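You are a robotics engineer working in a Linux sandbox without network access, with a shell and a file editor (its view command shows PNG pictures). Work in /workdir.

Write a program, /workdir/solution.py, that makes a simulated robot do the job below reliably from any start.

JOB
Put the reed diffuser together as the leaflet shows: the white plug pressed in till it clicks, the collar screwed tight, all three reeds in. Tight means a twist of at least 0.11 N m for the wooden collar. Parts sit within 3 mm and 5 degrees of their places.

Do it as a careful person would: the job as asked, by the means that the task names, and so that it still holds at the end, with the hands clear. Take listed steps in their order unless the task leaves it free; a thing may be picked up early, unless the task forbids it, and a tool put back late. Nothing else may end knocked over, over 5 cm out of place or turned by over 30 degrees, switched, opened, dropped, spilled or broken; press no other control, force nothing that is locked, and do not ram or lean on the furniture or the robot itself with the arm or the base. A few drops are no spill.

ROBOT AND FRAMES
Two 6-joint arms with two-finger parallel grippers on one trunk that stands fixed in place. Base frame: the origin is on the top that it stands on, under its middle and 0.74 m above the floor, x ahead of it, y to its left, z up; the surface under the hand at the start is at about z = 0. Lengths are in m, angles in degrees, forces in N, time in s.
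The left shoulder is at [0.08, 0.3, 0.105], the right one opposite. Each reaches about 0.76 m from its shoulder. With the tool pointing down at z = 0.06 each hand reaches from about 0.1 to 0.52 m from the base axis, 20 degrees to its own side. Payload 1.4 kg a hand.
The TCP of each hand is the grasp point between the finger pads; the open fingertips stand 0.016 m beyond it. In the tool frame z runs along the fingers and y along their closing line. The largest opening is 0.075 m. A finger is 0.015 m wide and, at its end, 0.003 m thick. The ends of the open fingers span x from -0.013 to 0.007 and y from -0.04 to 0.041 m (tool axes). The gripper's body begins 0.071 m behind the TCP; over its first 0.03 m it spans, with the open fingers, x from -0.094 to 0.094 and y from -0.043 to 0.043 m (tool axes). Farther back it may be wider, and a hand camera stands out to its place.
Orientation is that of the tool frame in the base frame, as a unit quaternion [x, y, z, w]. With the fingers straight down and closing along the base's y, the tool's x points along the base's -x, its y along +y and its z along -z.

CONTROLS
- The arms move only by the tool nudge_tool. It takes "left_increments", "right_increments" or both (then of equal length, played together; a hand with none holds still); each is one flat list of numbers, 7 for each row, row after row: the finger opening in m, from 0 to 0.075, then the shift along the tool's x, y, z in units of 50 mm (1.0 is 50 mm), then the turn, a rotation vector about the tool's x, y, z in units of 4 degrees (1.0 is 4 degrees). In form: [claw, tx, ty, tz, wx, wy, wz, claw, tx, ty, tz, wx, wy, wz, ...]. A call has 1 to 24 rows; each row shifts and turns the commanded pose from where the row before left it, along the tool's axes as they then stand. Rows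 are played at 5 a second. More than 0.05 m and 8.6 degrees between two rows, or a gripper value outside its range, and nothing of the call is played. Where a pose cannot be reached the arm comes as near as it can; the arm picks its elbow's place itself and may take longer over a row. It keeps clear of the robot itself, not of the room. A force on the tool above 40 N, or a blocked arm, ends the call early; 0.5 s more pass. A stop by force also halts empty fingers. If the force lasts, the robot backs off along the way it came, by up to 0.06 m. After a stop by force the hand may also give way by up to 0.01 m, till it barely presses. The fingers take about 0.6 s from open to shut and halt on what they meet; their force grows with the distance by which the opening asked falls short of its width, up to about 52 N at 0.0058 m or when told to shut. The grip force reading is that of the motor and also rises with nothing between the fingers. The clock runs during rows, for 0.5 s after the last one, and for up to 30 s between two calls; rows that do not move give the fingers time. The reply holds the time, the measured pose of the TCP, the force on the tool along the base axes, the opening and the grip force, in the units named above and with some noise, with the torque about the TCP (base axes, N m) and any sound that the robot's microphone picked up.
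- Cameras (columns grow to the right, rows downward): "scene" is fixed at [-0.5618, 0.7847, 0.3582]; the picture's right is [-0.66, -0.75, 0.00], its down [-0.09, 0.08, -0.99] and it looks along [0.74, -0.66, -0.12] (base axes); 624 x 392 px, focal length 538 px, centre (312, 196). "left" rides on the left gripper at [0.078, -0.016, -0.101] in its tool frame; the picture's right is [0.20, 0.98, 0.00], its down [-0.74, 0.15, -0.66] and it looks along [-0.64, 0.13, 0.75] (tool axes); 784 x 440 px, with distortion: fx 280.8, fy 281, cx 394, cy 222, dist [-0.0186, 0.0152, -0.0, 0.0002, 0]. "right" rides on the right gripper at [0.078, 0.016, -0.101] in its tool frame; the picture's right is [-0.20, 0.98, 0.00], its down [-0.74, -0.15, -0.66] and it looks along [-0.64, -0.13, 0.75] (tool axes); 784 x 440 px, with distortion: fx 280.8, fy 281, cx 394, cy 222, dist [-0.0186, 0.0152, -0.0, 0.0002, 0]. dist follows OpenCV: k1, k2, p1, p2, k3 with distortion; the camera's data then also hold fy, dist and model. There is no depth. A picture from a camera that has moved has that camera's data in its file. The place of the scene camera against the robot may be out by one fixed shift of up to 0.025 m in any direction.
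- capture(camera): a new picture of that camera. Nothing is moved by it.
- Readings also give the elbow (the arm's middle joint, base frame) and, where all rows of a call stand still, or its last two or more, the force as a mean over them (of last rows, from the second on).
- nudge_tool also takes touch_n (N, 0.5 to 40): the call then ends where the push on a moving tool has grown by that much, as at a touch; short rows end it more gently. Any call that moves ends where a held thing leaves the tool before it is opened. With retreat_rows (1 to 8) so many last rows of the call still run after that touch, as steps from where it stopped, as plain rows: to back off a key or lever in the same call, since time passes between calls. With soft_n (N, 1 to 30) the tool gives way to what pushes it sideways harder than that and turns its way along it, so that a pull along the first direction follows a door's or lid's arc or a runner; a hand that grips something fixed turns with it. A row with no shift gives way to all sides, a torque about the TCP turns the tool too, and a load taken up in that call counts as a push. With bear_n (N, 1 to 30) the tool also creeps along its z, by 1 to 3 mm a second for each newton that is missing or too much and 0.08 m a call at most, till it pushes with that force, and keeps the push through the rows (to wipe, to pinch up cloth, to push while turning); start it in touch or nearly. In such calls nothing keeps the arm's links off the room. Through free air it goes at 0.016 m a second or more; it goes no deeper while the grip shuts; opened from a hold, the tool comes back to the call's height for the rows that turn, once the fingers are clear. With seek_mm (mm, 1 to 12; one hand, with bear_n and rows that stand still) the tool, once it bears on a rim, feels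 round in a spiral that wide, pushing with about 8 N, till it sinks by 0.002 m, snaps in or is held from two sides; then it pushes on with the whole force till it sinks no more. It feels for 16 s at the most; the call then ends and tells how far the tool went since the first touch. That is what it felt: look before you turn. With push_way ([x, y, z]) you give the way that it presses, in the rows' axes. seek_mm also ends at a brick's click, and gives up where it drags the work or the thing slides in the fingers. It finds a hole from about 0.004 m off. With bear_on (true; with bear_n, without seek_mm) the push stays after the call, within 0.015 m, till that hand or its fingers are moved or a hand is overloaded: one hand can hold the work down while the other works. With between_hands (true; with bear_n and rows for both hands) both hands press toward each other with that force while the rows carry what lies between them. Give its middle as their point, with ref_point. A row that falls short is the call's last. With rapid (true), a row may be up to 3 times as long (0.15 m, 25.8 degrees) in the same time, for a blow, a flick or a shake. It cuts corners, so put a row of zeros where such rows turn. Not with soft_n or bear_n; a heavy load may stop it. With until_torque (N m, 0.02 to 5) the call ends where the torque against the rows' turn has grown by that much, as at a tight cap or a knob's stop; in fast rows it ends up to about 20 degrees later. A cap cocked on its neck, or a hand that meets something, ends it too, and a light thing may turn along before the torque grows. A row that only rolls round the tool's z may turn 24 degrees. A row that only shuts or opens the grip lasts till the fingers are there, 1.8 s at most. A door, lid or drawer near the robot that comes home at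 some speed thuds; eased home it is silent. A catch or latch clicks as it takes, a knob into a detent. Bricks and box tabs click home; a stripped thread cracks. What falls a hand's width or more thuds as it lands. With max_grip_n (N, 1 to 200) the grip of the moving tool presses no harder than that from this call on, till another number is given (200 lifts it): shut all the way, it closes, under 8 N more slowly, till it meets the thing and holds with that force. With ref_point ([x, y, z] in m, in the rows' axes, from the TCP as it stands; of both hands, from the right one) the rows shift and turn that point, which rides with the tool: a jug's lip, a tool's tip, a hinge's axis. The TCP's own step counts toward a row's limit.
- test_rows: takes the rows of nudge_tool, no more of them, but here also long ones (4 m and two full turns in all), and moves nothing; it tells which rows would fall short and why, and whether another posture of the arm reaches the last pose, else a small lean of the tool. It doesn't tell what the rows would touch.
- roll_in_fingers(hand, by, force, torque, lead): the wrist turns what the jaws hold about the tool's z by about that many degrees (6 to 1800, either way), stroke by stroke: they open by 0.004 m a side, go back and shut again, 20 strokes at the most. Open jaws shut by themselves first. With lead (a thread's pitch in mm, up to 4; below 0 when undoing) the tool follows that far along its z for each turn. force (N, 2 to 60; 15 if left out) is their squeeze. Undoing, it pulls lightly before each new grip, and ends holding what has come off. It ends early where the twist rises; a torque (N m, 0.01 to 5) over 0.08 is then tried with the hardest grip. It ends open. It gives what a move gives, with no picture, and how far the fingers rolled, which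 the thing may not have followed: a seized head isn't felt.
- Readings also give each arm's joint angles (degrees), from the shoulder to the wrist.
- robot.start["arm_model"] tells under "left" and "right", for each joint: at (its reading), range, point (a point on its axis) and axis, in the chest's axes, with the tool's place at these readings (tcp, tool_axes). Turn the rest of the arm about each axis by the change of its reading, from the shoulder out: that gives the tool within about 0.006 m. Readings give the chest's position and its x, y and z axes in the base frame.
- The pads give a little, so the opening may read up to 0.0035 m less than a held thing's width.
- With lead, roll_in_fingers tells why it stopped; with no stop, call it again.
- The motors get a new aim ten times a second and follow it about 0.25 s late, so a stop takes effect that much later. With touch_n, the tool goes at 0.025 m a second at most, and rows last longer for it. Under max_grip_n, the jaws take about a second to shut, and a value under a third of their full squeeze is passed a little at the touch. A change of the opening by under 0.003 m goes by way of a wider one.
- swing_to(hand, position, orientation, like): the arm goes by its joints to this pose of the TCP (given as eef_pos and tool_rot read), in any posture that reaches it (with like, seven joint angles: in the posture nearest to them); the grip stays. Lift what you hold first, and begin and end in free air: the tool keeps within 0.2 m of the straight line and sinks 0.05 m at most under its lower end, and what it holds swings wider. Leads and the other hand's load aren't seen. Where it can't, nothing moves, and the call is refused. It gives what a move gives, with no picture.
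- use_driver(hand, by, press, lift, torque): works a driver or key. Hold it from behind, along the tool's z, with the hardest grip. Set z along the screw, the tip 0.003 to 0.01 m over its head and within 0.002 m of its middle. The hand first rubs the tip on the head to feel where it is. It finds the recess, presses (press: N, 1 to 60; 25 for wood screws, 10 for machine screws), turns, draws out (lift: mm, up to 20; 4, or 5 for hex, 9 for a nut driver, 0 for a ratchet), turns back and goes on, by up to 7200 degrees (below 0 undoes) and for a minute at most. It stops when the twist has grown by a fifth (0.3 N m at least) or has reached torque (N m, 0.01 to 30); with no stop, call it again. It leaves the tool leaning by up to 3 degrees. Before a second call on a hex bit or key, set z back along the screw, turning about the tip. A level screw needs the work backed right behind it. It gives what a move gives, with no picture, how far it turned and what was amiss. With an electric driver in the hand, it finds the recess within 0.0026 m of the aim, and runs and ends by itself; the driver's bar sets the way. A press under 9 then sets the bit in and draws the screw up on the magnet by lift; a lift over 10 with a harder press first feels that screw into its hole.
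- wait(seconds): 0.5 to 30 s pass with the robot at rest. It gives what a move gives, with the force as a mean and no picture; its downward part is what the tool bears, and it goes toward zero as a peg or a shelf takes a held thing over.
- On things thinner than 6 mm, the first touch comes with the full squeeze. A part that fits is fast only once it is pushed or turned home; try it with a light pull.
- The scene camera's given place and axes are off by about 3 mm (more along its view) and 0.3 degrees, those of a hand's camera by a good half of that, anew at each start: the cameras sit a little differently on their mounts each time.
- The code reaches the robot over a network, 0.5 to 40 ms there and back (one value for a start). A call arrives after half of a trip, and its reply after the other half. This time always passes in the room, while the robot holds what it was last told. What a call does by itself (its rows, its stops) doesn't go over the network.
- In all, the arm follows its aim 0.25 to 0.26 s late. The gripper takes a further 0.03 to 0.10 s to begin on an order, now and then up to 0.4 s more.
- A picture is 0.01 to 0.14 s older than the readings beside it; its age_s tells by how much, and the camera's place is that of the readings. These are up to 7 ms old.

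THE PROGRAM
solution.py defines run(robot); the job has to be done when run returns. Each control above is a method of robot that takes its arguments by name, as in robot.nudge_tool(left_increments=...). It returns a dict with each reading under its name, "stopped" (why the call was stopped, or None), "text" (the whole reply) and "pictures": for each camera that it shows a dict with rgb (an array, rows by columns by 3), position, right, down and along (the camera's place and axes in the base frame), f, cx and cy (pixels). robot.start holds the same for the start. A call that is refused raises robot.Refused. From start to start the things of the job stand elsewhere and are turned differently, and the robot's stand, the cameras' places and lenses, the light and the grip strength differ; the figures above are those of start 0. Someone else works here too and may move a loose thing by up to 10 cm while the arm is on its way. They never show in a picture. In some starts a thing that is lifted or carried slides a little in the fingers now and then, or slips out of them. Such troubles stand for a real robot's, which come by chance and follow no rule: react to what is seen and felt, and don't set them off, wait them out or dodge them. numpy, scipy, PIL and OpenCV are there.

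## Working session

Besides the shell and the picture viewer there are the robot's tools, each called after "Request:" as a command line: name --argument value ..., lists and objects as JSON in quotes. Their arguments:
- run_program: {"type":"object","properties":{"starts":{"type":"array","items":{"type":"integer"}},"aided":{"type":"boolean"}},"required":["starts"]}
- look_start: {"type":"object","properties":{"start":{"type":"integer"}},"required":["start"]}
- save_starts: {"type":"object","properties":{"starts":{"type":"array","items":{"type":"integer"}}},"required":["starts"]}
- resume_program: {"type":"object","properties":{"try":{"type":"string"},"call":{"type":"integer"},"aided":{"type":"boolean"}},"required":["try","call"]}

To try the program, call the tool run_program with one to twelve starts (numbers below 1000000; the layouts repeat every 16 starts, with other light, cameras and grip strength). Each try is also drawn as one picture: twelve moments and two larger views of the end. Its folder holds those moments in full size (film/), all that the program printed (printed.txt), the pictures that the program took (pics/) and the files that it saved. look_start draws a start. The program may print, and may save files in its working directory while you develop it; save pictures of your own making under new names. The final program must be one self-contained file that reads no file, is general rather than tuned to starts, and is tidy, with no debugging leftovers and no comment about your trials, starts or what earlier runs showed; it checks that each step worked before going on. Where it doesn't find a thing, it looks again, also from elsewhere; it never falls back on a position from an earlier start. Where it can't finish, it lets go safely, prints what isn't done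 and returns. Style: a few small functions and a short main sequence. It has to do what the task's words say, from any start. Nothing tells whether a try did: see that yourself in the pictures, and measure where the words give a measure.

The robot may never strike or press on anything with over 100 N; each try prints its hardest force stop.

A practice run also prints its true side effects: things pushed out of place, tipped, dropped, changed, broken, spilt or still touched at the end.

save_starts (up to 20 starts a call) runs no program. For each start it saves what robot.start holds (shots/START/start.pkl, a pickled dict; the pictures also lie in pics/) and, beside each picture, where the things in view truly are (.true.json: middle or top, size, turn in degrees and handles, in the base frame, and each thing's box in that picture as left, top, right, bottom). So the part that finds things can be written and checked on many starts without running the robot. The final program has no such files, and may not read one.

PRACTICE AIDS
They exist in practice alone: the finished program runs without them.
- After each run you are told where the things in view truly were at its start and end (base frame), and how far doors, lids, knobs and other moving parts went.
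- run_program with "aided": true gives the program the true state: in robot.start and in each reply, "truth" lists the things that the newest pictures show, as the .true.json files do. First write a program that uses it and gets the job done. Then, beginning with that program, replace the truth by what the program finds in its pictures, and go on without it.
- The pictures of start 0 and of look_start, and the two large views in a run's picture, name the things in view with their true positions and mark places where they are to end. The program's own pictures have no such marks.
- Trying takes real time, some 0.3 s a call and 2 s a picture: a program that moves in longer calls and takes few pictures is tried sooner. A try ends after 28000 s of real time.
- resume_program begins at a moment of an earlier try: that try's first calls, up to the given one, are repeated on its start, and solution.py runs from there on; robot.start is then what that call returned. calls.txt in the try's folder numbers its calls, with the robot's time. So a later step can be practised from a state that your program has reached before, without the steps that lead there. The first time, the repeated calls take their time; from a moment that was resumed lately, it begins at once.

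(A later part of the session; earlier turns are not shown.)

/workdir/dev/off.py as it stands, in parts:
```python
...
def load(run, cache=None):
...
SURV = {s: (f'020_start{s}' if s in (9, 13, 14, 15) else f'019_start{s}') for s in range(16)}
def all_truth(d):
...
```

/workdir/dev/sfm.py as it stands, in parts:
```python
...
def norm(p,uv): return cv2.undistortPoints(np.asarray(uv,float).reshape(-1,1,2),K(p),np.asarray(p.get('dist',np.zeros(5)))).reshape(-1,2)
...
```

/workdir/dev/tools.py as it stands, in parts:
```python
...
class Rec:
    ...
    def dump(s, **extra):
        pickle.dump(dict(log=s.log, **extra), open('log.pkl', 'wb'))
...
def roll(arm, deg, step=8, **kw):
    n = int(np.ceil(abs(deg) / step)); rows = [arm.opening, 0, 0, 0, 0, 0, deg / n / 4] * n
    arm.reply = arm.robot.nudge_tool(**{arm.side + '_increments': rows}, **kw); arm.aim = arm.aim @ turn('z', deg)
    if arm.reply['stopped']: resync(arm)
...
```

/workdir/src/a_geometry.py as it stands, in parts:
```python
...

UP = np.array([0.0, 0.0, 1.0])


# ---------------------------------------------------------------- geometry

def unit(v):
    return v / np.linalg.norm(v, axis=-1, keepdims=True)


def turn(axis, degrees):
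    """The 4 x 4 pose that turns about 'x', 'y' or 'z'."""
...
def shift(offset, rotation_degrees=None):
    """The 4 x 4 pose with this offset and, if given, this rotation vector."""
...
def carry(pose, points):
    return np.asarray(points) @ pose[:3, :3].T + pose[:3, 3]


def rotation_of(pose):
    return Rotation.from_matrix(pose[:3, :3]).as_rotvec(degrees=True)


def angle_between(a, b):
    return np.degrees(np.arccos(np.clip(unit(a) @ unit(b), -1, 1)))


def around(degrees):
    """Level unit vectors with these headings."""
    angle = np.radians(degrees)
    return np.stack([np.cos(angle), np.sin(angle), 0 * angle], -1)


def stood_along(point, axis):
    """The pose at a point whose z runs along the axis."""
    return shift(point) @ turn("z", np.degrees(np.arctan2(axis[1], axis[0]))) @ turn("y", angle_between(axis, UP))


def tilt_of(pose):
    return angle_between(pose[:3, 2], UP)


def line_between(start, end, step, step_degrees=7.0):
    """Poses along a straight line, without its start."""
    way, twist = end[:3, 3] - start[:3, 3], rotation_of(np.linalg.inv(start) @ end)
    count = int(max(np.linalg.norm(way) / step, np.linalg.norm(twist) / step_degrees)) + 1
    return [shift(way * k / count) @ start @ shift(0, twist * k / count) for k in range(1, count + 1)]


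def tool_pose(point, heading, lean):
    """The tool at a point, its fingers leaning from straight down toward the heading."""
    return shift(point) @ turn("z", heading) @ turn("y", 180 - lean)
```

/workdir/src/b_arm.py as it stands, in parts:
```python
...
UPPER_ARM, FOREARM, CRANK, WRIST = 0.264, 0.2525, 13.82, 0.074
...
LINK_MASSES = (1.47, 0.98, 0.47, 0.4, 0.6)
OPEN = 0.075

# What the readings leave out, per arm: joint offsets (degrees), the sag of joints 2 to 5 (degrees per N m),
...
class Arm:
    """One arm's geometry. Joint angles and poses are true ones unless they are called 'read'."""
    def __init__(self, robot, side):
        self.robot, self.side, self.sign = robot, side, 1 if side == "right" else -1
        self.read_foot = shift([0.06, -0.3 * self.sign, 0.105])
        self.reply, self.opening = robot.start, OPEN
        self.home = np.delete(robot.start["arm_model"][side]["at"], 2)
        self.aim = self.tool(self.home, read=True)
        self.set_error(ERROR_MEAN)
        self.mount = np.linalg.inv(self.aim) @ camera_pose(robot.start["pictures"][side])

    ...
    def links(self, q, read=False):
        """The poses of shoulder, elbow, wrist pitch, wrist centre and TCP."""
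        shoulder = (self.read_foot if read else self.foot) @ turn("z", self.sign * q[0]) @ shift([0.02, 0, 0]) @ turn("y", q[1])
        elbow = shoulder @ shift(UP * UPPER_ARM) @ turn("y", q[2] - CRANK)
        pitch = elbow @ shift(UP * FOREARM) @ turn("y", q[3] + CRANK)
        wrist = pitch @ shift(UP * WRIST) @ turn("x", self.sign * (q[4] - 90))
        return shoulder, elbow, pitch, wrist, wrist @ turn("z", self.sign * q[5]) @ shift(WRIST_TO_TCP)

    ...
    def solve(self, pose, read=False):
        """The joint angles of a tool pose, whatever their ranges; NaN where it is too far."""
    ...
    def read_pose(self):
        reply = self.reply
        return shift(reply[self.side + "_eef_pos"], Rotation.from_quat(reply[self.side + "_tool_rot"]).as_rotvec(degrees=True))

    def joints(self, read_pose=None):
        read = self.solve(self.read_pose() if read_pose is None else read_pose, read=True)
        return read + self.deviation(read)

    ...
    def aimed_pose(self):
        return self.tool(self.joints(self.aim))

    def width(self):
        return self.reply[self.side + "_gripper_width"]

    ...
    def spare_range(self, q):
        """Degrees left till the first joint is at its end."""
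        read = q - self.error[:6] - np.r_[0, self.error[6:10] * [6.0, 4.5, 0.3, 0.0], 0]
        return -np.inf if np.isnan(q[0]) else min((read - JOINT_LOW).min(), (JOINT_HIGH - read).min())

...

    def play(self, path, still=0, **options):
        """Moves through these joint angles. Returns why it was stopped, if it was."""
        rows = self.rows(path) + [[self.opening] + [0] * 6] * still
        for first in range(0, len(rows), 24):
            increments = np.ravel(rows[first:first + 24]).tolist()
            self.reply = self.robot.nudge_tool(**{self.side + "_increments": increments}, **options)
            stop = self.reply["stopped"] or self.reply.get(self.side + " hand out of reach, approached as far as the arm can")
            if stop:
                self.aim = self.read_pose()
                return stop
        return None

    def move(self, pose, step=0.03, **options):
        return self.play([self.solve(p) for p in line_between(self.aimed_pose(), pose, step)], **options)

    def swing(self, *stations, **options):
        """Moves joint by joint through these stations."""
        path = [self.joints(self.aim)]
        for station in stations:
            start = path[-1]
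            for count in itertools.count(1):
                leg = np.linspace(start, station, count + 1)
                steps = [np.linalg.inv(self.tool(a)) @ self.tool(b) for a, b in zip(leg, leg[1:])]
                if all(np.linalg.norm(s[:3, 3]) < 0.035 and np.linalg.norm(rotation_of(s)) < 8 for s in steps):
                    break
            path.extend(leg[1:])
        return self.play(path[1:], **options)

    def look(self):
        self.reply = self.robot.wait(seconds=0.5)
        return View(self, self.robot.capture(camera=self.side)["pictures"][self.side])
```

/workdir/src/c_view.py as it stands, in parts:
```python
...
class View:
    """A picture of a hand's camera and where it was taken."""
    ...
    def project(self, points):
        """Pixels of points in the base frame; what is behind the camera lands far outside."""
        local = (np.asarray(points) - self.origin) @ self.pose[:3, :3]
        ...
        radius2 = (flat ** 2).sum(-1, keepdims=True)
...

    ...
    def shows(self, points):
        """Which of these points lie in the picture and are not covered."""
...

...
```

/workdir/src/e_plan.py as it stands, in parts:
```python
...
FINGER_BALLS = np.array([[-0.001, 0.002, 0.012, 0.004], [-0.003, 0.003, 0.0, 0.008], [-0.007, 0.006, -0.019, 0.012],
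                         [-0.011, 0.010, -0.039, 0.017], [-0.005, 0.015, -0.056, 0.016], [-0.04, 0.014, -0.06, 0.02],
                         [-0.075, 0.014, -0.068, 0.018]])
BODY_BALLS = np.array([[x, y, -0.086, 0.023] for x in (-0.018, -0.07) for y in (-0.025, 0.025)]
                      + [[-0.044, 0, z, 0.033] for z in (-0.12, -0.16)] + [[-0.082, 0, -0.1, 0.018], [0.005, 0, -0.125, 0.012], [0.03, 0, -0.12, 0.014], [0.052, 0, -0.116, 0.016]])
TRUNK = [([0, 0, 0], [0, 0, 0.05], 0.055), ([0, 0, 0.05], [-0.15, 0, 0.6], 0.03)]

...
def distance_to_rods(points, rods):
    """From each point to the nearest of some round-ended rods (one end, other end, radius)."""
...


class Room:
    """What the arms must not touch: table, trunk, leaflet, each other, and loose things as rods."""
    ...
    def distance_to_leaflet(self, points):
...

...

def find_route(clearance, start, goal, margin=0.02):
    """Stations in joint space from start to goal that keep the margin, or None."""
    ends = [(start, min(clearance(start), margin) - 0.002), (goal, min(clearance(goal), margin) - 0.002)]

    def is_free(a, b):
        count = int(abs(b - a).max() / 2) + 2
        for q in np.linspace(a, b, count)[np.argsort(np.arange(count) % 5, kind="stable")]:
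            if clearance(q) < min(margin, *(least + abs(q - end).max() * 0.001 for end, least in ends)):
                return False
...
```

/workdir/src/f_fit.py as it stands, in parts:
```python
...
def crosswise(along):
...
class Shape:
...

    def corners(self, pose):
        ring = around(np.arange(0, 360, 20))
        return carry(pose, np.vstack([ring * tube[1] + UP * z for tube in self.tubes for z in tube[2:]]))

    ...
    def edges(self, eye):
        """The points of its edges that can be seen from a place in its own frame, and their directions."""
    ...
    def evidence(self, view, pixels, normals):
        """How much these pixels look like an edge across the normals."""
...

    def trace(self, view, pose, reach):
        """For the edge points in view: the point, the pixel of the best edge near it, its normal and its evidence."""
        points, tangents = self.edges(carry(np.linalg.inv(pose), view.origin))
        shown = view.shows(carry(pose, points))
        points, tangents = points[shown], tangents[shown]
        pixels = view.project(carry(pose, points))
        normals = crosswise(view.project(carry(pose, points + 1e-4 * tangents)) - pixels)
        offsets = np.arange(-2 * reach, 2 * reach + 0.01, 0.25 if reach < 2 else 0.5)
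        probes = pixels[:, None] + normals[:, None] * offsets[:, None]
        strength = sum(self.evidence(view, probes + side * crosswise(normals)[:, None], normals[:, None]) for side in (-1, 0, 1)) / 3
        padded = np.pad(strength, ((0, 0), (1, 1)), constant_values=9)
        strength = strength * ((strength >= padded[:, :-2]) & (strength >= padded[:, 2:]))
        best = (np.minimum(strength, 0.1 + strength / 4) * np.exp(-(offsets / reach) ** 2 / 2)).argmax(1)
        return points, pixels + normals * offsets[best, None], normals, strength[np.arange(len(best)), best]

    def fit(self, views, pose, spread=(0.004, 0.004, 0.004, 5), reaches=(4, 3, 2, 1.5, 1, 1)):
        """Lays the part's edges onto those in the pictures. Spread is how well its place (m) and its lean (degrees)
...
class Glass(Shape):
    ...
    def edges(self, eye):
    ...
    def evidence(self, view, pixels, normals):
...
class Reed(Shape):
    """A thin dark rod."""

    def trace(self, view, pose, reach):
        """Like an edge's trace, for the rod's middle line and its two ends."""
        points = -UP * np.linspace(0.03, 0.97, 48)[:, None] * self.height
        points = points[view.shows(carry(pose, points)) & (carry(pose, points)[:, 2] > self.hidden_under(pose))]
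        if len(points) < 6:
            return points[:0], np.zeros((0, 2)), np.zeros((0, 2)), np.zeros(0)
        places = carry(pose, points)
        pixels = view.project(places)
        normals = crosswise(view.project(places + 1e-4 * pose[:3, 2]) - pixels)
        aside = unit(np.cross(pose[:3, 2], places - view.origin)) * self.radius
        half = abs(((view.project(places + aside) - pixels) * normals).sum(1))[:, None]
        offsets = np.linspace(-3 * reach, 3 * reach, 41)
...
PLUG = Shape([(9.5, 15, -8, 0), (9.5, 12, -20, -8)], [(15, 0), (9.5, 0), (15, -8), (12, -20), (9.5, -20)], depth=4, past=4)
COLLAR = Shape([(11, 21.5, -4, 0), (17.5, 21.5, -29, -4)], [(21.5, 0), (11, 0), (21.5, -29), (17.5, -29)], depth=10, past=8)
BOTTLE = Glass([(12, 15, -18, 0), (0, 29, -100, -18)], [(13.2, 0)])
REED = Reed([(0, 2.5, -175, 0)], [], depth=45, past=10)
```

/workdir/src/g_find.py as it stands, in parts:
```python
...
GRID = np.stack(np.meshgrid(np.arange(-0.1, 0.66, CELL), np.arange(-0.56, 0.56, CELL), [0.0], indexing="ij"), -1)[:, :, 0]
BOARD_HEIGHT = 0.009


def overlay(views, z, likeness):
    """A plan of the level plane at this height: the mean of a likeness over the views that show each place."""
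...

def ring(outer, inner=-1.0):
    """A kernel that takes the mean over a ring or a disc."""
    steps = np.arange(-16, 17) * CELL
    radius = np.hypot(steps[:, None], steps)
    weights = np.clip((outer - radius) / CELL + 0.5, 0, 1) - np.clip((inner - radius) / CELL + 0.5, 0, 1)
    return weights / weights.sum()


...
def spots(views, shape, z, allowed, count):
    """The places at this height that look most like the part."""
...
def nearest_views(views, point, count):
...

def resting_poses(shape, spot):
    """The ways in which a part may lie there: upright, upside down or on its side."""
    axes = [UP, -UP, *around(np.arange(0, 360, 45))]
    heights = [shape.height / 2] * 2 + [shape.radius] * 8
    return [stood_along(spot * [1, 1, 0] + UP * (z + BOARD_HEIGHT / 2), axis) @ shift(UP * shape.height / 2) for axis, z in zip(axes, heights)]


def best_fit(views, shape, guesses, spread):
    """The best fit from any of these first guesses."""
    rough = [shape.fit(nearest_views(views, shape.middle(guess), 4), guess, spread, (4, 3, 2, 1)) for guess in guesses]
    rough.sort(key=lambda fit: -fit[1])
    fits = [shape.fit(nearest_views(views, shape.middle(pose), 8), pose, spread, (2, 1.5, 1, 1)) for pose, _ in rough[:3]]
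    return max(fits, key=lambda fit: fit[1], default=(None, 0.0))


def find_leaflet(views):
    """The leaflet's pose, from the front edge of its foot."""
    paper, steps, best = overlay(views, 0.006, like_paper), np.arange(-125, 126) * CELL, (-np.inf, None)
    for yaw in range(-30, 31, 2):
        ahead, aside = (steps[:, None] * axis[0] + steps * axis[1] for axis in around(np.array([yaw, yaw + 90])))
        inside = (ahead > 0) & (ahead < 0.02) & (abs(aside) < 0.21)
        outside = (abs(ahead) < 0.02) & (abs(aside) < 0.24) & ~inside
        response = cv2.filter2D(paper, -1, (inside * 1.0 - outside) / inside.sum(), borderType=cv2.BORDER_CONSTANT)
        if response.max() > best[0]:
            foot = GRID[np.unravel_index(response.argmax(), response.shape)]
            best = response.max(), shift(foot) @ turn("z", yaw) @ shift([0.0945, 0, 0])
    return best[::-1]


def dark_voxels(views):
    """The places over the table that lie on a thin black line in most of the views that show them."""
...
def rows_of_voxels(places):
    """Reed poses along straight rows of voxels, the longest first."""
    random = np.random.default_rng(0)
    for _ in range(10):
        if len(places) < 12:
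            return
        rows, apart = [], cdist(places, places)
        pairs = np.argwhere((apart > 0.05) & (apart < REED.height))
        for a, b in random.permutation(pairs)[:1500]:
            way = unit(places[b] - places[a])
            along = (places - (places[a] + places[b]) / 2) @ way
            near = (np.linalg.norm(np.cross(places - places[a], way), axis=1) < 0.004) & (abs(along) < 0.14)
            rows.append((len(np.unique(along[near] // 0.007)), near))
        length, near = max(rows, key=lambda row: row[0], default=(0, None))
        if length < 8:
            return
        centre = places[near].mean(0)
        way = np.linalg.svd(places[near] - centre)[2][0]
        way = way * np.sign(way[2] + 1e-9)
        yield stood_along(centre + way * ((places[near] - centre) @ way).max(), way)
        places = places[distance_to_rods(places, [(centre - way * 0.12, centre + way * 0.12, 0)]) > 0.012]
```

View /tmp/a.png

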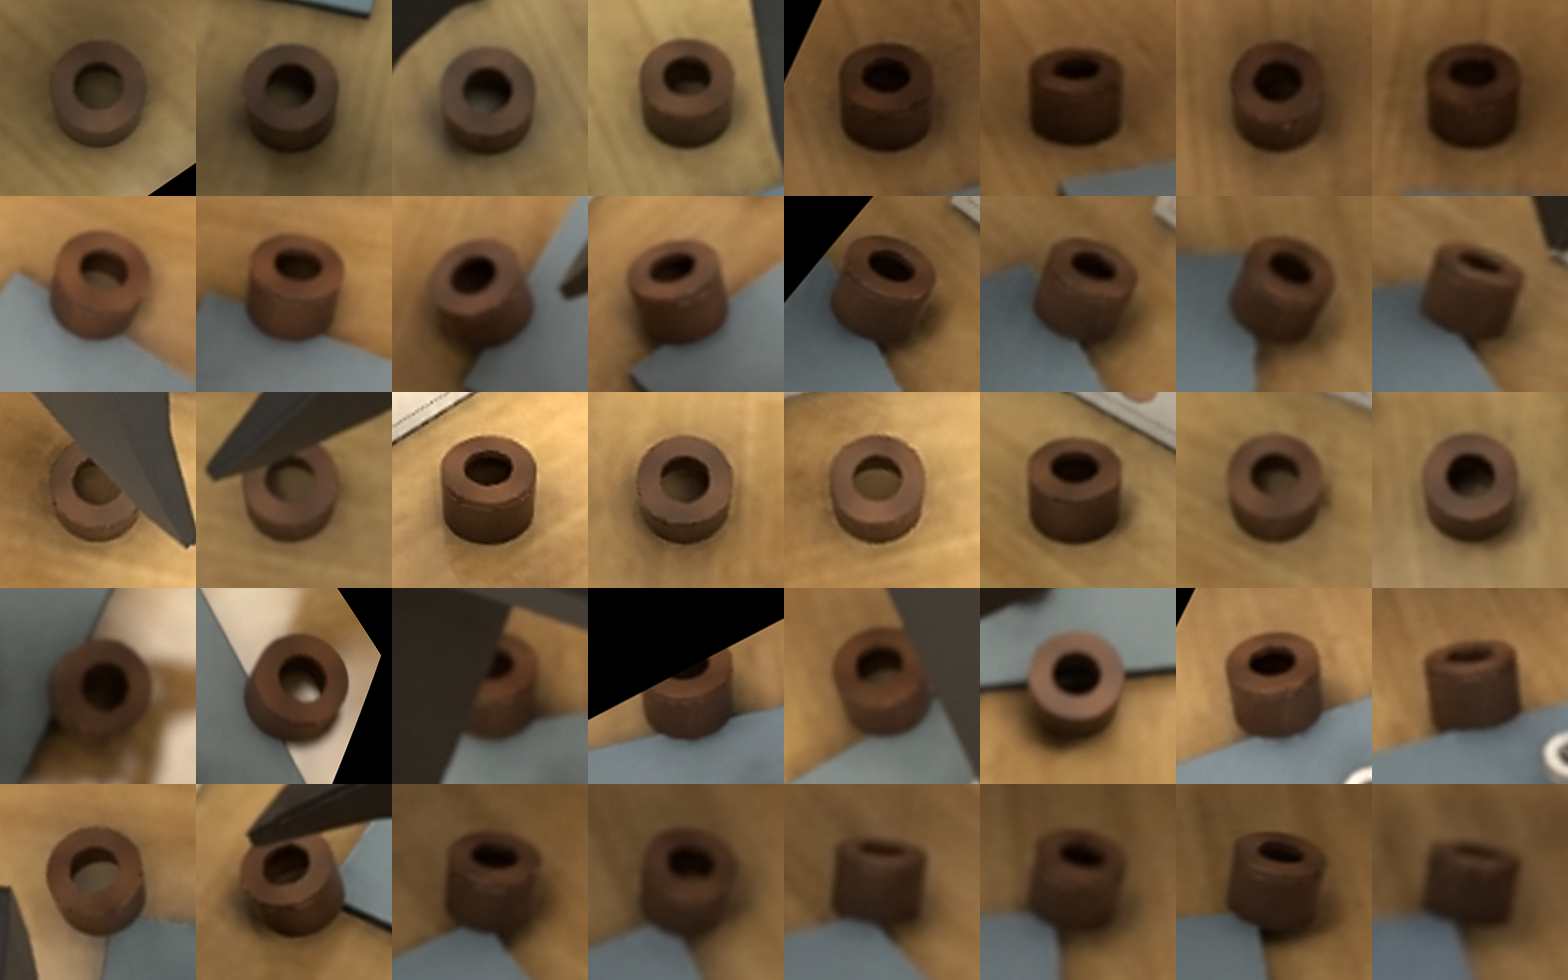

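```bash
cd /workdir && python - <<'E'
p='src/f_fit.py'; s=open(p).read()
old=s[s.index('    def trace(self, view, pose, reach):\n        """For the edge'):s.index('        offsets = np.arange(-2 * reach')]
s=s.replace(old,'''    def outline(self, view, pose):
        """The edge points in view, their pixels and their normals."""
        points, tangents = self.edges(carry(np.linalg.inv(pose), view.origin))
        shown = view.shows(carry(pose, points))
        points, tangents = points[shown], tangents[shown]
        pixels = view.project(carry(pose, points))
        return points, pixels, crosswise(view.project(carry(pose, points + 1e-4 * tangents)) - pixels)

    def slide(self, views, pose, reach):
        """Tries the part, turned as it is, at all places within this reach (x, y, z). Returns the best and its merit."""
        offsets = np.array(list(itertools.product(*(np.linspace(-r, r, 2 * round(r / 0.0015) + 1) for r in reach))))
        total, count, middle = np.zeros(len(offsets)), 20, self.middle(pose)
        for view in views:
            _, pixels, normals = (column[::2] for column in self.outline(view, pose))
            moves, which = np.unique((view.project(middle + offsets) - view.project(middle)).round() @ [1, 1j], return_inverse=True)
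            probes = pixels + np.c_[moves.real, moves.imag][:, None]
            total, count = total + np.clip(self.evidence(view, probes, normals), 0, 0.1).sum(1)[which], count + len(pixels)
        return shift(offsets[total.argmax()]) @ pose, total.max() / count

    def trace(self, view, pose, reach):
        """For the edge points in view: the point, the pixel of the best edge near it, its normal and its evidence."""
        points, pixels, normals = self.outline(view, pose)
''')
s=s.replace('''    """A thin dark rod."""

''','''    """A thin dark rod."""

    def slide(self, views, pose, reach):
        return pose, 0.0

''')
open(p,'w').write(s)
p='src/g_find.py'; s=open(p).read()
a=s.index('def resting_poses'); b=s.index('def find_leaflet')
s=s[:a]+'''def resting_poses(shape, spot):
    """The ways in which a part may lie there: upright, askew, upside down or on its side."""
    axes = [UP, *unit(UP + 0.3 * around(np.arange(0, 360, 60))), -UP, *around(np.arange(0, 360, 30))]
    return [stood_along(spot, axis) @ shift(UP * shape.height / 2) for axis in axes]


def best_fit(views, shape, guesses, reach, lean):
    """The best fit from any of these first guesses, whose places may be out by this reach and axes by this lean."""
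    views = nearest_views(views, shape.middle(guesses[0]), 8)
    rough = sorted((shape.slide(views[:5], guess, reach) for guess in guesses), key=lambda fit: -fit[1])
    fits = [shape.fit(views, pose, (*np.minimum(reach, 0.003) + 1e-5, lean), (3, 2, 1.5, 1, 1)) for pose, _ in rough[:3]]
    return max(fits, key=lambda fit: fit[1])


'''+s[b:]
open(p,'w').write(s)
E
cat > /tmp/t1.py <<'E'
exec(open('/workdir/dev/off.py').read())
for s in range(int(sys.argv[1]),16,2):
    arms, views, d = load(SURV[s]); T = all_truth(d); t0=time.time()
    L, q = find_leaflet(views); lf=T['diffuser leaflet']
    line=f"{s:2d}"
    room = Room(arms); room.leaflet = L; G = GRID.reshape(-1,3)
    allowed = ((room.distance_to_leaflet(G) > .01) & (np.linalg.norm(G,axis=1) > .06) & (distance_to_rods(G, [([.06,.22,0],[.06,.38,0],.035),([.06,-.22,0],[.06,-.38,0],.035)])>0)).reshape(GRID.shape[:2])
    for name, sh, z in (('neck plug',PLUG,.016),('wooden collar',COLLAR,.02),('diffuser bottle',BOTTLE,.1)):
        t0=time.time(); line += f' {name[-4:]}'; other=[]
        for p in spots(views, sh, z, allowed, 4):
            P, q = best_fit(views, sh, [shift(p)], (.003,.003,0), .1) if sh is BOTTLE else best_fit(views, sh, resting_poses(sh, p), (.012,.012,.007), 8)
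            e = (sh.middle(P) - T[name]['centre'] - UP*.05*(sh is BOTTLE))*1000
            if np.linalg.norm(e)<20: line += f" {q:.2f} t{tilt_of(P):.0f}/{T[name]['tilt']} {e.round()}"
            else: other.append((round(float(q),2), (p[:2]*100).round().astype(int).tolist()))
        line += f' {max(other, default="")} {time.time()-t0:.0f}s |'
    print(line, flush=True)
E
export OMP_NUM_THREADS=1 OPENBLAS_NUM_THREADS=1; python /tmp/t1.py 0 > /tmp/o0 & python /tmp/t1.py 1 > /tmp/o1; wait; sort -n -s /tmp/o0 /tmp/o1
```

```text
 0 plug 0.84 t0/0 [ 1. -1.  0.] (0.52, [42, 2]) 7s | llar 0.89 t1/0 [ 2. -1. -0.] (0.55, [-10, 46]) 5s | ttle 0.65 t0/0 [ 1. -0.  0.]  1s |
 1 plug 0.87 t6/0 [ 2.  1. -1.] (0.62, [29, -20]) 6s | llar 0.86 t17/16 [ 1. -0. -1.] (0.45, [55, -25]) 6s | ttle 0.65 t0/0 [ 1.  0. -0.]  1s |
 2 plug 0.79 t2/0 [-1.  1. -0.] (0.53, [34, -24]) 10s | llar 0.88 t1/0 [ 2.  1. -1.] 0.48 t23/0 [-1. -7.  7.] (0.65, [-10, 46]) 7s | ttle 0.59 t0/0 [-1.  1.  0.]  1s |
 3 plug 0.80 t1/0 [ 1. -0.  0.] (0.44, [24, -4]) 11s | llar 0.87 t1/0 [ 0.  1. -1.] 0.44 t18/0 [  6.  13. -11.] (0.78, [-9, 50]) 8s | ttle 0.73 t0/0 [1. 0. 0.]  1s |
 4 plug 0.87 t0/0 [-1. -3. -1.] (0.46, [-10, -5]) 9s | llar 0.92 t1/0 [-1. -3. -1.] (0.59, [33, 6]) 9s | ttle 0.69 t0/0 [-1. -2. -0.]  1s |
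 5 plug 0.86 t0/0 [ 1.  1. -1.] (0.57, [24, -10]) 9s | llar 0.88 t1/0 [ 1.  0. -1.] (0.79, [-9, 46]) 6s | ttle 0.74 t0/0 [ 1.  0. -0.]  1s |
 6 plug 0.78 t1/0 [ 3.  1. -0.] (0.41, [32, -15]) 9s | llar 0.79 t19/18 [ 3.  1. -1.] 0.37 t86/18 [-1. 10.  6.] (0.6, [-10, 47]) 8s | ttle 0.75 t0/0 [ 2.  1. -0.]  1s |
 7 plug 0.74 t3/0 [-2.  3. -0.] (0.52, [23, -20]) 10s | llar 0.88 t0/0 [ 0.  4. -1.] (0.39, [2, -33]) 9s | ttle 0.66 t0/0 [-1.  3.  0.]  1s |
 8 plug 0.76 t1/0 [ 0.  3. -0.] (0.58, [34, 3]) 10s | llar 0.84 t1/0 [ 0.  1. -0.] 0.41 t89/0 [-7. 13.  4.] (0.54, [5, 3]) 9s | ttle 0.64 t0/0 [-0.  2.  0.]  1s |
 9 plug 0.77 t2/0 [ 1. -0. -1.] (0.49, [40, 1]) 10s | llar 0.87 t0/0 [ 1. -0. -1.] 0.39 t15/0 [-2. 13. -2.] (0.6, [-10, 45]) 7s | ttle 0.57 t0/0 [ 1.  1. -0.]  1s |
10 plug 0.85 t3/0 [0. 1. 0.] (0.47, [66, -56]) 9s | llar 0.74 t15/16 [ 1.  1. -1.] 0.42 t17/16 [ 2. 12.  1.] (0.43, [6, 0]) 9s | ttle 0.75 t0/0 [ 1.  1. -0.]  1s |
11 plug 0.82 t1/0 [ 1. -1. -0.] (0.5, [11, 11]) 11s | llar 0.93 t0/0 [-0.  0. -0.] (0.52, [29, 4]) 8s | ttle 0.72 t0/0 [-1. -1. -0.]  1s |
12 plug 0.87 t4/0 [ 0. -1.  0.] (0.56, [39, 12]) 10s | llar 0.95 t0/0 [ 1. -0. -0.] 0.46 t88/0 [ -1. -15.   8.] (0.45, [66, 42]) 10s | ttle 0.64 t0/0 [1. 0. 0.]  1s |
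13 plug 0.82 t1/0 [-0. -0.  0.] (0.54, [19, -10]) 10s | llar 0.85 t0/0 [-0. -1. -1.] (0.84, [-10, 34]) 6s | ttle 0.67 t0/0 [-0.  1.  0.]  1s |
14 plug 0.84 t4/0 [ 0. -2. -0.] (0.56, [14, 5]) 10s | llar 0.76 t14/14 [-0.  0.  0.] 0.61 t9/14 [ 1.  2. -3.] (0.34, [66, 37]) 8s | ttle 0.64 t0/0 [ 0. -0.  0.]  1s |
15 plug 0.83 t2/0 [-0.  0.  0.] (0.58, [29, -23]) 9s | llar 0.92 t0/0 [-0. -0. -0.] (0.67, [-1, 56]) 8s | ttle 0.58 t0/0 [ 0. -1.  0.]  2s |
```

```bash
cd /workdir && python - <<'E'
p='src/a_geometry.py'; s=open(p).read()
s=s.replace('''UP = np.array([0.0, 0.0, 1.0])
''','''UP = np.array([0.0, 0.0, 1.0])
LEVEL = np.array([1.0, 1.0, 0.0])


class Setback(Exception):
    """A step did not work. The robot backs off, looks again and repeats it."""
''')
s=s.replace('''def line_between(''','''def spun(pose, point, degrees):
    """The pose turned about the vertical through a point."""
    return shift(point) @ turn("z", degrees) @ shift(-point) @ pose


def line_between(''')
open(p,'w').write(s)

p='src/b_arm.py'; s=open(p).read()
s=s.replace('''        self.reply, self.opening = robot.start, OPEN
''','''        self.reply, self.opening, self.heard = robot.start, OPEN, ""
        self.held = self.hold = None  # the thing in the fingers, and its pose in the tool frame
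''')
a=s.index('    def play('); 
s=s[:a]+'''    def play(self, path, still=0, **options):
        """Moves through these joint angles and then stands for some rows. Any stop on the way is a setback."""
        if not all(self.spare_range(q) > -1 for q in path):
            raise Setback(f"the {self.side} arm cannot reach that far")
        rows = self.rows(path) + [[self.opening] + [0] * 6] * still
        for first in range(0, len(rows), 24):
            try:
                self.reply = self.robot.nudge_tool(**{self.side + "_increments": np.ravel(rows[first:first + 24]).tolist()}, **options)
                stop = self.reply["stopped"] or self.reply.get(self.side + " hand out of reach, approached as far as the arm can")
            except self.robot.Refused as refusal:
                stop = refusal
            self.heard += str(self.reply.get("heard") or "")
            if stop:
                self.relax()
                raise Setback(f"the {self.side} arm was stopped: {stop}")

    def relax(self):
        """Takes the pose where the tool now is as the one it was told."""
        self.aim = self.read_pose()

    def move(self, *poses, step=0.02, **options):
        """Moves the tool in straight lines."""
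        legs = zip((self.aimed_pose(), *poses), poses)
        self.play([self.solve(pose) for start, end in legs for pose in line_between(start, end, step)], **options)

    def settle(self, pose, step=0.012, tolerance=0.0004):
        """Moves to the pose and makes up for what the soft joints leave over."""
        self.move(pose, step=step)
        for _ in range(3):
            miss = pose[:3, 3] - self.pose()[:3, 3]
            if tolerance < np.linalg.norm(miss) < 0.01:
                self.move(shift(0.8 * miss) @ self.aimed_pose())

    def swing(self, *stations, **options):
        """Moves joint by joint through these stations."""
        path = [self.joints(self.aim)]
        for station in stations:
            for count in itertools.count(1):
                leg = np.linspace(path[-1], station, count + 1)
                steps = [np.linalg.inv(self.tool(a)) @ self.tool(b) for a, b in zip(leg, leg[1:])]
                if all(np.linalg.norm(s[:3, 3]) < 0.035 and np.linalg.norm(rotation_of(s)) < 8 for s in steps):
                    break
            path.extend(leg[1:])
        self.play(path[1:], **options)

    def bear_down(self, force, rows):
        """Creeps straight down till the tool pushes with this force."""
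        self.play([], still=rows, bear_n=force, push_way=(-self.pose()[2, :3]).tolist())

    def set_fingers(self, opening, **options):
        self.opening = opening
        self.play([], still=3, **options)

    def wrench(self):
        """The force and the torque on the tool after rows that stood still."""
        force = self.reply.get(self.side + "_mean force", self.reply[self.side + "_contact_force"])
        return np.r_[force, self.reply[self.side + "_moment"]]

    def yielding(self, q, wrench):
        """By how much the soft joints give under a wrench on the tool."""
        tool = self.tool(q)
        moved = [self.tool(q + step) for step in np.eye(6) * 0.01]
        levers = [np.r_[pose[:3, 3] - tool[:3, 3], np.radians(rotation_of(pose @ np.linalg.inv(tool)))] for pose in moved]
        return np.array(levers) / np.radians(0.01) @ wrench / JOINT_STIFFNESS

    def look(self):
        self.reply = self.robot.wait(seconds=0.5)
        return View(self, self.robot.capture(camera=self.side)["pictures"][self.side])
'''
s=s.replace("OPEN = 0.075\n","JOINT_STIFFNESS = np.array([5.0, 5.0, 6.0, 0.55, 0.27, 0.25])  # N m per degree\nOPEN, FINGERTIP = 0.075, 0.016\n")
open(p,'w').write(s)

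p='src/e_plan.py'; s=open(p).read()
a=s.index('TRUNK = ['); b=s.index('def find_route')
s=s[:a]+'''STAND = [([0, 0, 0], [0, 0, 0.1], 0.055), ([0, 0, 0.05], [-0.15, 0, 0.6], 0.035)] + [([0.06, y, 0], [0.06, y, 0.08], 0.05) for y in (-0.3, 0.3)]
ABOVE_BOTTLE = 0.12


def balls_of(arm, q, opening, load=()):
    """The arm as balls: the fingers first, then the load, the hand, wrist, forearm and upper arm."""
    shoulder, elbow, pitch, wrist, tool = arm.links(q)
    finger = FINGER_BALLS + [0, opening / 2, 0, 0]
    hand = np.vstack([finger, finger * [1, -1, 1, 1], *load, BODY_BALLS, [*arm.mount[:3, 3] + [0.005, 0, -0.007], 0.021]])
    centres = [carry(tool, hand[:, :3]), carry(pitch, [[0, 0, 0], [-0.06, 0, WRIST]]),
               carry(elbow, [[-0.055 * (1 - k / 5), 0, 0.05 * k] for k in range(5)]),
               carry(shoulder, [[0, 0, 0.053 * k] for k in range(6)])]
    return np.vstack(centres), np.r_[hand[:, 3], 0.042, 0.038, 0.06, [0.04] * 4, 0.055, [0.045] * 4, 0.055]


def distance_to_rods(points, rods):
    """From each point to the nearest of some cylinders (one end, other end, radius)."""
    start, end, radius = (np.array(column, float) for column in zip(*rods))
    way, offset = unit(end - start), points[:, None] - (start + end) / 2
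    along = abs((offset * way).sum(2))
    across = np.sqrt(np.maximum((offset ** 2).sum(2) - along ** 2, 0))
    return np.hypot(np.maximum(across - radius, 0), np.maximum(along - np.linalg.norm(end - start, axis=1) / 2, 0)).min(1)


class Thing:
    """A loose thing, and where it was last seen."""

    def __init__(self, name, shape):
        self.name, self.shape, self.pose, self.fitted = name, shape, None, False

    def middle(self):
        return self.shape.middle(self.pose)


class Room:
    """The arms and what they work on and must keep clear of."""

    def __init__(self, robot):
        self.arms = [Arm(robot, "left"), Arm(robot, "right")]
        self.bottle, self.plug, self.collar = Thing("bottle", BOTTLE), Thing("plug", PLUG), Thing("collar", COLLAR)
        self.reeds = [Thing("reed", REED) for _ in range(3)]
        self.things = [self.bottle, self.plug, self.collar, *self.reeds]
        self.leaflet, self.sockets, self.boards, self.sectors = None, [], None, None

    def other(self, arm):
        return self.arms[arm is self.arms[0]]

    def holder(self, thing):
        return next((arm for arm in self.arms if arm.held is thing), None)

    def head(self):
        """What now forms the top of the bottle."""
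        return next((thing for thing in (self.collar, self.plug) if thing.fitted), self.bottle)

    def rods(self, skip=()):
        standing = [thing for thing in self.things if thing.pose is not None and thing not in skip and not self.holder(thing)]
        return STAND + self.sockets + [rod for thing in standing for rod in thing.shape.rods(thing.pose)]

    def distance_to_leaflet(self, points):
        local = carry(np.linalg.inv(self.leaflet), points)
        slope = np.arctan2(0.0965, 0.265)
        faces = [(abs(local[:, 0]) - 0.0965) * np.cos(slope) + local[:, 2] * np.sin(slope), abs(local[:, 1]) - 0.215, local[:, 2] - 0.265]
        return np.maximum(np.linalg.norm(np.maximum(faces, 0), axis=0) * 0.9, np.max(faces, axis=0))

    def gauge(self, arm, opening=None, skip=(), load=(), others=(), high=False):
        """A function that tells the arm's clearance at given joint angles. Others are further postures of the other
        arm. With high, all that is lower than the bottle counts as tight, as things there may have been moved."""
        opening, rods, other = arm.width() if opening is None else opening, self.rods(skip), self.other(arm)
        other_load = other.held.shape.balls(other.hold) if other.held else ()
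        blocked = [balls_of(other, q, OPEN, other_load) for q in (other.joints(), *others)]
        other_centres, other_radii = (np.concatenate(column) for column in zip(*blocked))

        def clearance(q):
            if not arm.spare_range(q) > 0.5:
                return -1.0
            centres, radii = balls_of(arm, q, opening, load)
            points, low = centres[:-6], 2 * len(FINGER_BALLS) + len(load)
            free = np.min([distance_to_rods(points, rods), self.distance_to_leaflet(points), 0.62 - points[:, 0], 0.58 - abs(points[:, 1]),
                           points[:, 2] + np.where(np.arange(len(points)) < low, 0.015, -0.005),
                           (cdist(points, other_centres) - other_radii).min(1) - 0.01], axis=0) - radii[:-6]
            own = cdist(centres[:-13], centres[-6:]) - radii[:-13, None] - radii[-6:] - 0.005
            height = max((points[:, 2] - radii[:-6]).min() - ABOVE_BOTTLE + 0.02, 0.01) if high else 1.0
            return min(free.min(), own.min(), height)
        return clearance


'''+s[b:]
s+='''

def travel(room, arm, goal):
    """Takes the arm to these joint angles through free air."""
    load = arm.held.shape.balls(arm.hold) if arm.held else ()
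    opening = max(arm.width(), arm.opening)
    for high, margin in ((True, 0.02), (False, 0.012)):
        clearance = room.gauge(arm, opening, load=load, high=high)
        route = clearance(goal) > 0 and find_route(clearance, arm.joints(arm.aim), goal, margin)
        if route:
            return arm.swing(*route)
    raise Setback(f"the {arm.side} arm has no free way")
'''
open(p,'w').write(s)

p='src/f_fit.py'; s=open(p).read()
s=s.replace('''    def corners(self, pose):
        ring =''','''    def balls(self, pose):
        return [[*self.middle(pose), np.hypot(self.radius, self.height / 2)]]

    def corners(self, pose):
        ring =''')
s=s.replace('''    def slide(self, views, pose, reach):
        return pose, 0.0
''','''    def balls(self, pose):
        return [[*carry(pose, -UP * z), 0.004] for z in np.linspace(0.002, self.height - 0.002, 15)]

    def slide(self, views, pose, reach):
        return pose, 0.0
''')
open(p,'w').write(s)

p='src/g_find.py'; s=open(p).read()
s=s.replace("places = places[distance_to_rods(places, [(centre - way * 0.12, centre + way * 0.12, 0)]) > 0.012]","places = places[distance_to_rods(places, [(centre - way * 0.17, centre + way * 0.17, 0.014)]) > 0]")
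s=s.replace("BOARD_HEIGHT = 0.009\n","BOARD_HEIGHT = 0.009\nSURE = {PLUG: 0.63, COLLAR: 0.63, BOTTLE: 0.42, REED: 0.5}  # the share of a part's edges that has to be found\n")
s=s.replace('''def ring(outer''','''def like_board(view, plan):
    red, _, blue = cv2.split(plan(view.tones))
    return (blue > red) & (blue > 0.35)


def ring(outer''')
s+='''

def open_table(room, points):
    """Which of these points lie over the table, away from the robot and the leaflet."""
    upper_arms = [(*balls_of(arm, arm.joints(), OPEN)[0][[-6, -1]], 0.05) for arm in room.arms]
    return ((points[:, 0] > -0.03) & (points[:, 0] < 0.58) & (abs(points[:, 1]) < 0.5)
            & (room.distance_to_leaflet(points) > 0.008) & (distance_to_rods(points, STAND + upper_arms) > 0.003))


def find_part(room, views, shape, heights, upright=False):
    """The pose of a round part whose middle is at about one of these heights, or None."""
    allowed, fits = open_table(room, GRID.reshape(-1, 3)).reshape(GRID.shape[:2]), []
    for z in heights:
        for spot in spots(views, shape, z, allowed, 4):
            if len(nearest_views(views, spot, 3)) == 3 and not any(quality > SURE[shape] + 0.12 for _, quality in fits):
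                standing = shift(spot - shape.middle(np.eye(4)))
                guesses, reach, lean = ([standing], 0.004, 0.1) if upright else (resting_poses(shape, spot), 0.007, 8)
                fits.append(best_fit(views, shape, guesses, (0.012, 0.012, reach), lean))
    pose, quality = max(fits, key=lambda fit: fit[1], default=(None, 0))
    return pose if quality > SURE[shape] else None


def find_reeds(room, views):
    """The poses of the reeds that are not in the bottle, the surest first."""
    places = dark_voxels(views)
    places = places[open_table(room, places)]
    if any(reed.fitted for reed in room.reeds):
        places = places[np.linalg.norm((places - room.bottle.middle()) * LEVEL, axis=1) > 0.025]
    fits, found = [best_fit(views, REED, [guess], (0.005,) * 3, 5) for guess in rows_of_voxels(places)], []
    for pose, quality in sorted(fits, key=lambda fit: -fit[1]):
        apart = not found or distance_to_rods(REED.corners(pose), [REED.rods(other)[0] for other in found]).mean() > 0.006
        if quality > SURE[REED] and apart:
            found.append(pose)
    return found
'''
open(p,'w').write(s)
E
cat > src/h_choose.py <<'E'


# ---------------------------------------------------------------- choosing grips, stances and viewpoints

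SPINS = np.arange(0, 360, 7.5)
EASY = 0.02
PLUG_TOP, COLLAR_TOP_LOOSE, COLLAR_TOP_TIGHT, REED_TOP = 0.008, 0.0195, 0.013, 0.083  # over the bottle's rim


def ease(arm, clearance, tools):
    """How much room the arm has in the tightest of these poses, up to EASY; not above 0 if it cannot take one."""
    path, least = [], EASY
    for tool in tools:
        path.append(arm.solve(tool))
        least = min(least, (arm.spare_range(path[-1]) - 3) * 0.002)
        if least <= 0:
            return 0.0
    return min(least, *(clearance(q) - 0.005 for q in path))


def hold_for(shape, lean, past=None):
    """The part's pose in the tool frame when it is held with the fingers leaning by this much from its axis."""
    return np.linalg.inv(tool_pose(-UP * shape.depth, 0, lean) @ shift(UP * ((shape.past if past is None else past) - FINGERTIP)))


def opening_for(shape):
    return min(2 * shape.radius + 0.024, OPEN)


def backed_off(tool):
    """The tool drawn back along its fingers till they are higher than the bottle."""
    return tool @ shift(-UP * max(0.05, (ABOVE_BOTTLE + 0.02 - tool[2, 3]) / max(-tool[2, 2], 0.5)))


def way_out(tool, shape, hold):
    """The poses that lift a held part out of where it sits, and higher than the bottle."""
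    lowest = shape.corners(backed_off(tool) @ hold)[:, 2].min()
    return [shift(UP * 0.05) @ tool, shift(UP * max(0.0, ABOVE_BOTTLE - lowest)) @ backed_off(tool)]


def best_pick(room, arm, thing, pose, lean):
    """The ease and the tool pose of the easiest way to take a thing that lies so, with this lean."""
    shape, best = thing.shape, (0.0, None)
    empty = room.gauge(arm, opening_for(shape), skip=[thing, room.bottle] if shape.middle(pose)[2] > 0.1 else [thing])
    hold = hold_for(shape, lean)
    loaded = room.gauge(arm, 2 * shape.radius, skip=[thing], load=shape.balls(hold))
    for spin in SPINS:
        tool = pose @ turn("z", spin) @ np.linalg.inv(hold)
        if tool[2, 2] < -0.3 and abs(tool[2, 1]) < 0.35:
            near = tool @ shift(-UP * 0.03)
            first, last = way_out(tool, shape, hold)
            room_left = ease(arm, empty, [backed_off(tool), tool, near])
            if room_left > 0:
                room_left = min(room_left, ease(arm, loaded, [first, *line_between(first, last, 0.03)]))
            merit = room_left and room_left - 0.004 * abs(tool[2, 1]) + 2e-5 * arm.spare_range(arm.solve(tool))
            best = max(best, (merit, tool), key=lambda pick: pick[0])
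    return best


def stances(room, arm, shape, hold, places, opening=None):
    """For each of SPINS, the ease of holding a part upright with its top at each of these places and letting it go."""
    clearance = room.gauge(arm, opening or 2 * shape.radius + 0.016, skip=[room.bottle, room.plug, room.collar] if shape is not REED else ())
    eases = []
    for spin in SPINS:
        tools = [shift(place) @ turn("z", spin) @ np.linalg.inv(hold) for place in places]
        eases.append(ease(arm, clearance, [*tools, backed_off(tools[-1])]))
    return np.array(eases)


def best_stance(eases):
    """The ease and the spin in the middle of the easiest stretch."""
    smooth = sum(np.roll(eases, step) for step in range(-3, 4)) / 7
    best = np.argmax(np.where(eases > 0, eases + smooth, -1))
    return eases[best], SPINS[best]


def longest_stroke(eases, least=0.002):
    """The spin from which the longest clockwise turn can be made, and its length in degrees."""
    lengths = [len(list(itertools.takewhile(lambda k: eases[k] > least, range(first, first - 21, -1)))) for first in range(len(SPINS))]
    return SPINS[np.argmax(lengths)], max(max(lengths) - 1, 0) * SPINS[1]


def choose_pick(room, thing, pose, use):
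    """The merit, arm and tool pose of the best grip on a thing that lies so. Use rates a hold for what follows."""
    best = (0.0, None, None)
    flips = [pose, pose @ shift(-UP * REED.height) @ turn("x", 180)] if thing.shape is REED and tilt_of(pose) > 60 else [pose]
    leans = [lean for lean in range(0, 181, 10) if tilt_of(pose) - 50 <= lean <= tilt_of(pose) + 70]
    for arm, lean, lying in itertools.product(room.arms, leans, flips):
        room_left, tool = best_pick(room, arm, thing, lying, lean)
        if room_left > 0 and (later := use(arm, hold_for(thing.shape, lean))) > 0:
            merit = 1 / (1 / room_left + 1 / later) / (1 + abs(lean - 15) / 100)
            best = max(best, (merit, arm, tool), key=lambda pick: pick[0])
    return best


def viewpoints(room, arm, point, elevations, distances, others=()):
    """Postures from which the arm's camera has a free sight of the point: (merit, joint angles, direction to the camera)."""
    clearance, other, found = room.gauge(arm, OPEN, others=others), room.other(arm), []
    centres, radii = balls_of(other, other.joints(), other.width())
    for heading, lean, aside, distance in itertools.product(range(-150, 151, 15), range(-10, 71, 10), (-0.7, 0, 0.7), distances):
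        tool = tool_pose(0, heading, lean)
        lens = tool @ arm.lens()
        way = -lens[:3, :3] @ unit(np.array([aside, -0.35, 1]))
        if not elevations[0] < 90 - angle_between(way, UP) < elevations[1]:
            continue
        tool = shift(point + way * distance - lens[:3, 3]) @ tool
        q, sight = arm.solve(tool), point + way * np.arange(0.05, distance, 0.015)[:, None]
        if arm.spare_range(q) > 2 and tool[2, 3] > ABOVE_BOTTLE + 0.02:
            free_sight = min((cdist(sight, centres) - radii).min(), room.distance_to_leaflet(sight).min(), distance_to_rods(sight, STAND).min())
            if free_sight > 0.005 and (free := clearance(q)) > 0.022:
                found.append((min(free, 0.04) + min(free_sight, 0.03) - 0.15 * distance - 0.01 * abs(aside), q, way))
    return found


def spread_out(found, count, random):
    """Of these viewpoints, some good ones that see from different sides."""
    found = [(merit + random.uniform(0, 0.01), q, way) for merit, q, way in found]

    def merit_of(group):
        crossings = [min(abs(np.cross(unit(a[2] * LEVEL), unit(b[2] * LEVEL))[2]), 0.9) for a, b in itertools.combinations(group, 2)]
        return np.mean([merit for merit, _, _ in group]) + 0.1 * min(crossings, default=0)

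    sides = {round(np.degrees(np.arctan2(way[1], way[0])) / 15): (merit, q, way) for merit, q, way in sorted(found, key=lambda v: v[0])}
    return [q for _, q, _ in max(itertools.combinations(sides.values(), min(count, len(sides))), key=merit_of)] if sides else []
E
cat >> dev/off.py <<'E'
def room_of(s):
    arms, views, d = load(SURV[s]); room = Room(arms[0].robot); room.arms = arms
    return room, views, all_truth(d)
E
cat > /tmp/t2.py <<'E'
exec(open('/workdir/dev/off.py').read())
for s in range(int(sys.argv[1]),16,2):
    room, views, T = room_of(s); t0=time.time()
    room.leaflet, q = find_leaflet(views)
    room.plug.pose = find_part(room, views, PLUG, [.016]); room.collar.pose = find_part(room, views, COLLAR, [.02]); room.bottle.pose = find_part(room, views, BOTTLE, [.1], True)
    R = find_reeds(room, views)
    for r, P in zip(room.reeds, R): r.pose = P
    room.boards = overlay(views, .009, like_board)
    pickle.dump((room.leaflet, [t.pose for t in room.things], room.boards), open(f'/workdir/dev/room_{s}.pkl','wb'))
    e = lambda t, n, dz=0: ((t.middle()-T[n]['centre']-UP*dz)*1000).round()
    print(s, e(room.plug,'neck plug'), e(room.collar,'wooden collar'), e(room.bottle,'diffuser bottle',.05), len(R), [float(min(np.linalg.norm(REED.middle(P)-t['centre']) for t in T['reeds']).round(3)) for P in R], round((room.boards>.5).sum()*4e-6/.0225,2), round(time.time()-t0), flush=True)
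E
export OMP_NUM_THREADS=1 OPENBLAS_NUM_THREADS=1; python /tmp/t2.py 0 > /tmp/o0 & python /tmp/t2.py 1 > /tmp/o1; wait; sort -n -s /tmp/o0 /tmp/o1
```

```text
0 [ 1. -1.  0.] [ 2. -1. -0.] [ 1. -0.  0.] 3 [0.002, 0.002, 0.004] 1.73 25
1 [ 2.  1. -1.] [ 1. -0. -1.] [ 1.  0. -0.] 3 [0.001, 0.001, 0.002] 1.76 27
2 [-1.  1. -0.] [ 2.  1. -1.] [-1.  1.  0.] 3 [0.003, 0.003, 0.003] 1.65 21
3 [ 1. -0.  0.] [ 0.  1. -1.] [1. 0. 0.] 3 [0.001, 0.002, 0.003] 1.67 22
4 [-1. -3. -1.] [-1. -3. -1.] [-1. -2. -0.] 3 [0.003, 0.005, 0.004] 1.66 23
5 [ 1.  1. -1.] [ 1.  0. -1.] [ 1.  0. -0.] 3 [0.002, 0.001, 0.001] 1.69 24
6 [ 3.  1. -0.] [ 3.  1. -1.] [ 2.  1. -0.] 3 [0.003, 0.003, 0.003] 1.72 20
7 [-2.  3. -0.] [ 0.  4. -1.] [-1.  3.  0.] 3 [0.004, 0.005, 0.005] 1.75 33
8 [ 0.  3. -0.] [ 0.  1. -0.] [0. 2. 0.] 6 [0.002, 0.001, 0.002, 0.474, 0.097, 0.743] 1.81 25
9 [ 1. -0. -1.] [ 1. -0. -1.] [ 1.  1. -0.] 3 [0.001, 0.002, 0.001] 1.78 20
10 [0. 1. 0.] [ 1.  1. -1.] [ 1.  1. -0.] 4 [0.003, 0.002, 0.001, 0.53] 1.4 27
11 [ 1. -1. -0.] [-0.  0. -0.] [-1. -0. -0.] 4 [0.002, 0.002, 0.002, 0.242] 1.78 23
12 [ 0. -1.  0.] [ 1. -0. -0.] [1. 0. 0.] 4 [0.001, 0.001, 0.002, 0.089] 1.71 23
13 [-0. -0.  0.] [-0. -1. -1.] [-0.  1.  0.] 5 [0.001, 0.001, 0.003, 0.515, 0.095] 1.79 23
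14 [ 0. -2. -0.] [-0.  0.  0.] [ 0. -1.  1.] 4 [0.002, 0.001, 0.002, 0.066] 1.76 21
15 [-0.  0.  0.] [-0. -0. -0.] [ 0. -1.  0.] 3 [0.002, 0.002, 0.001] 0.24 23
```

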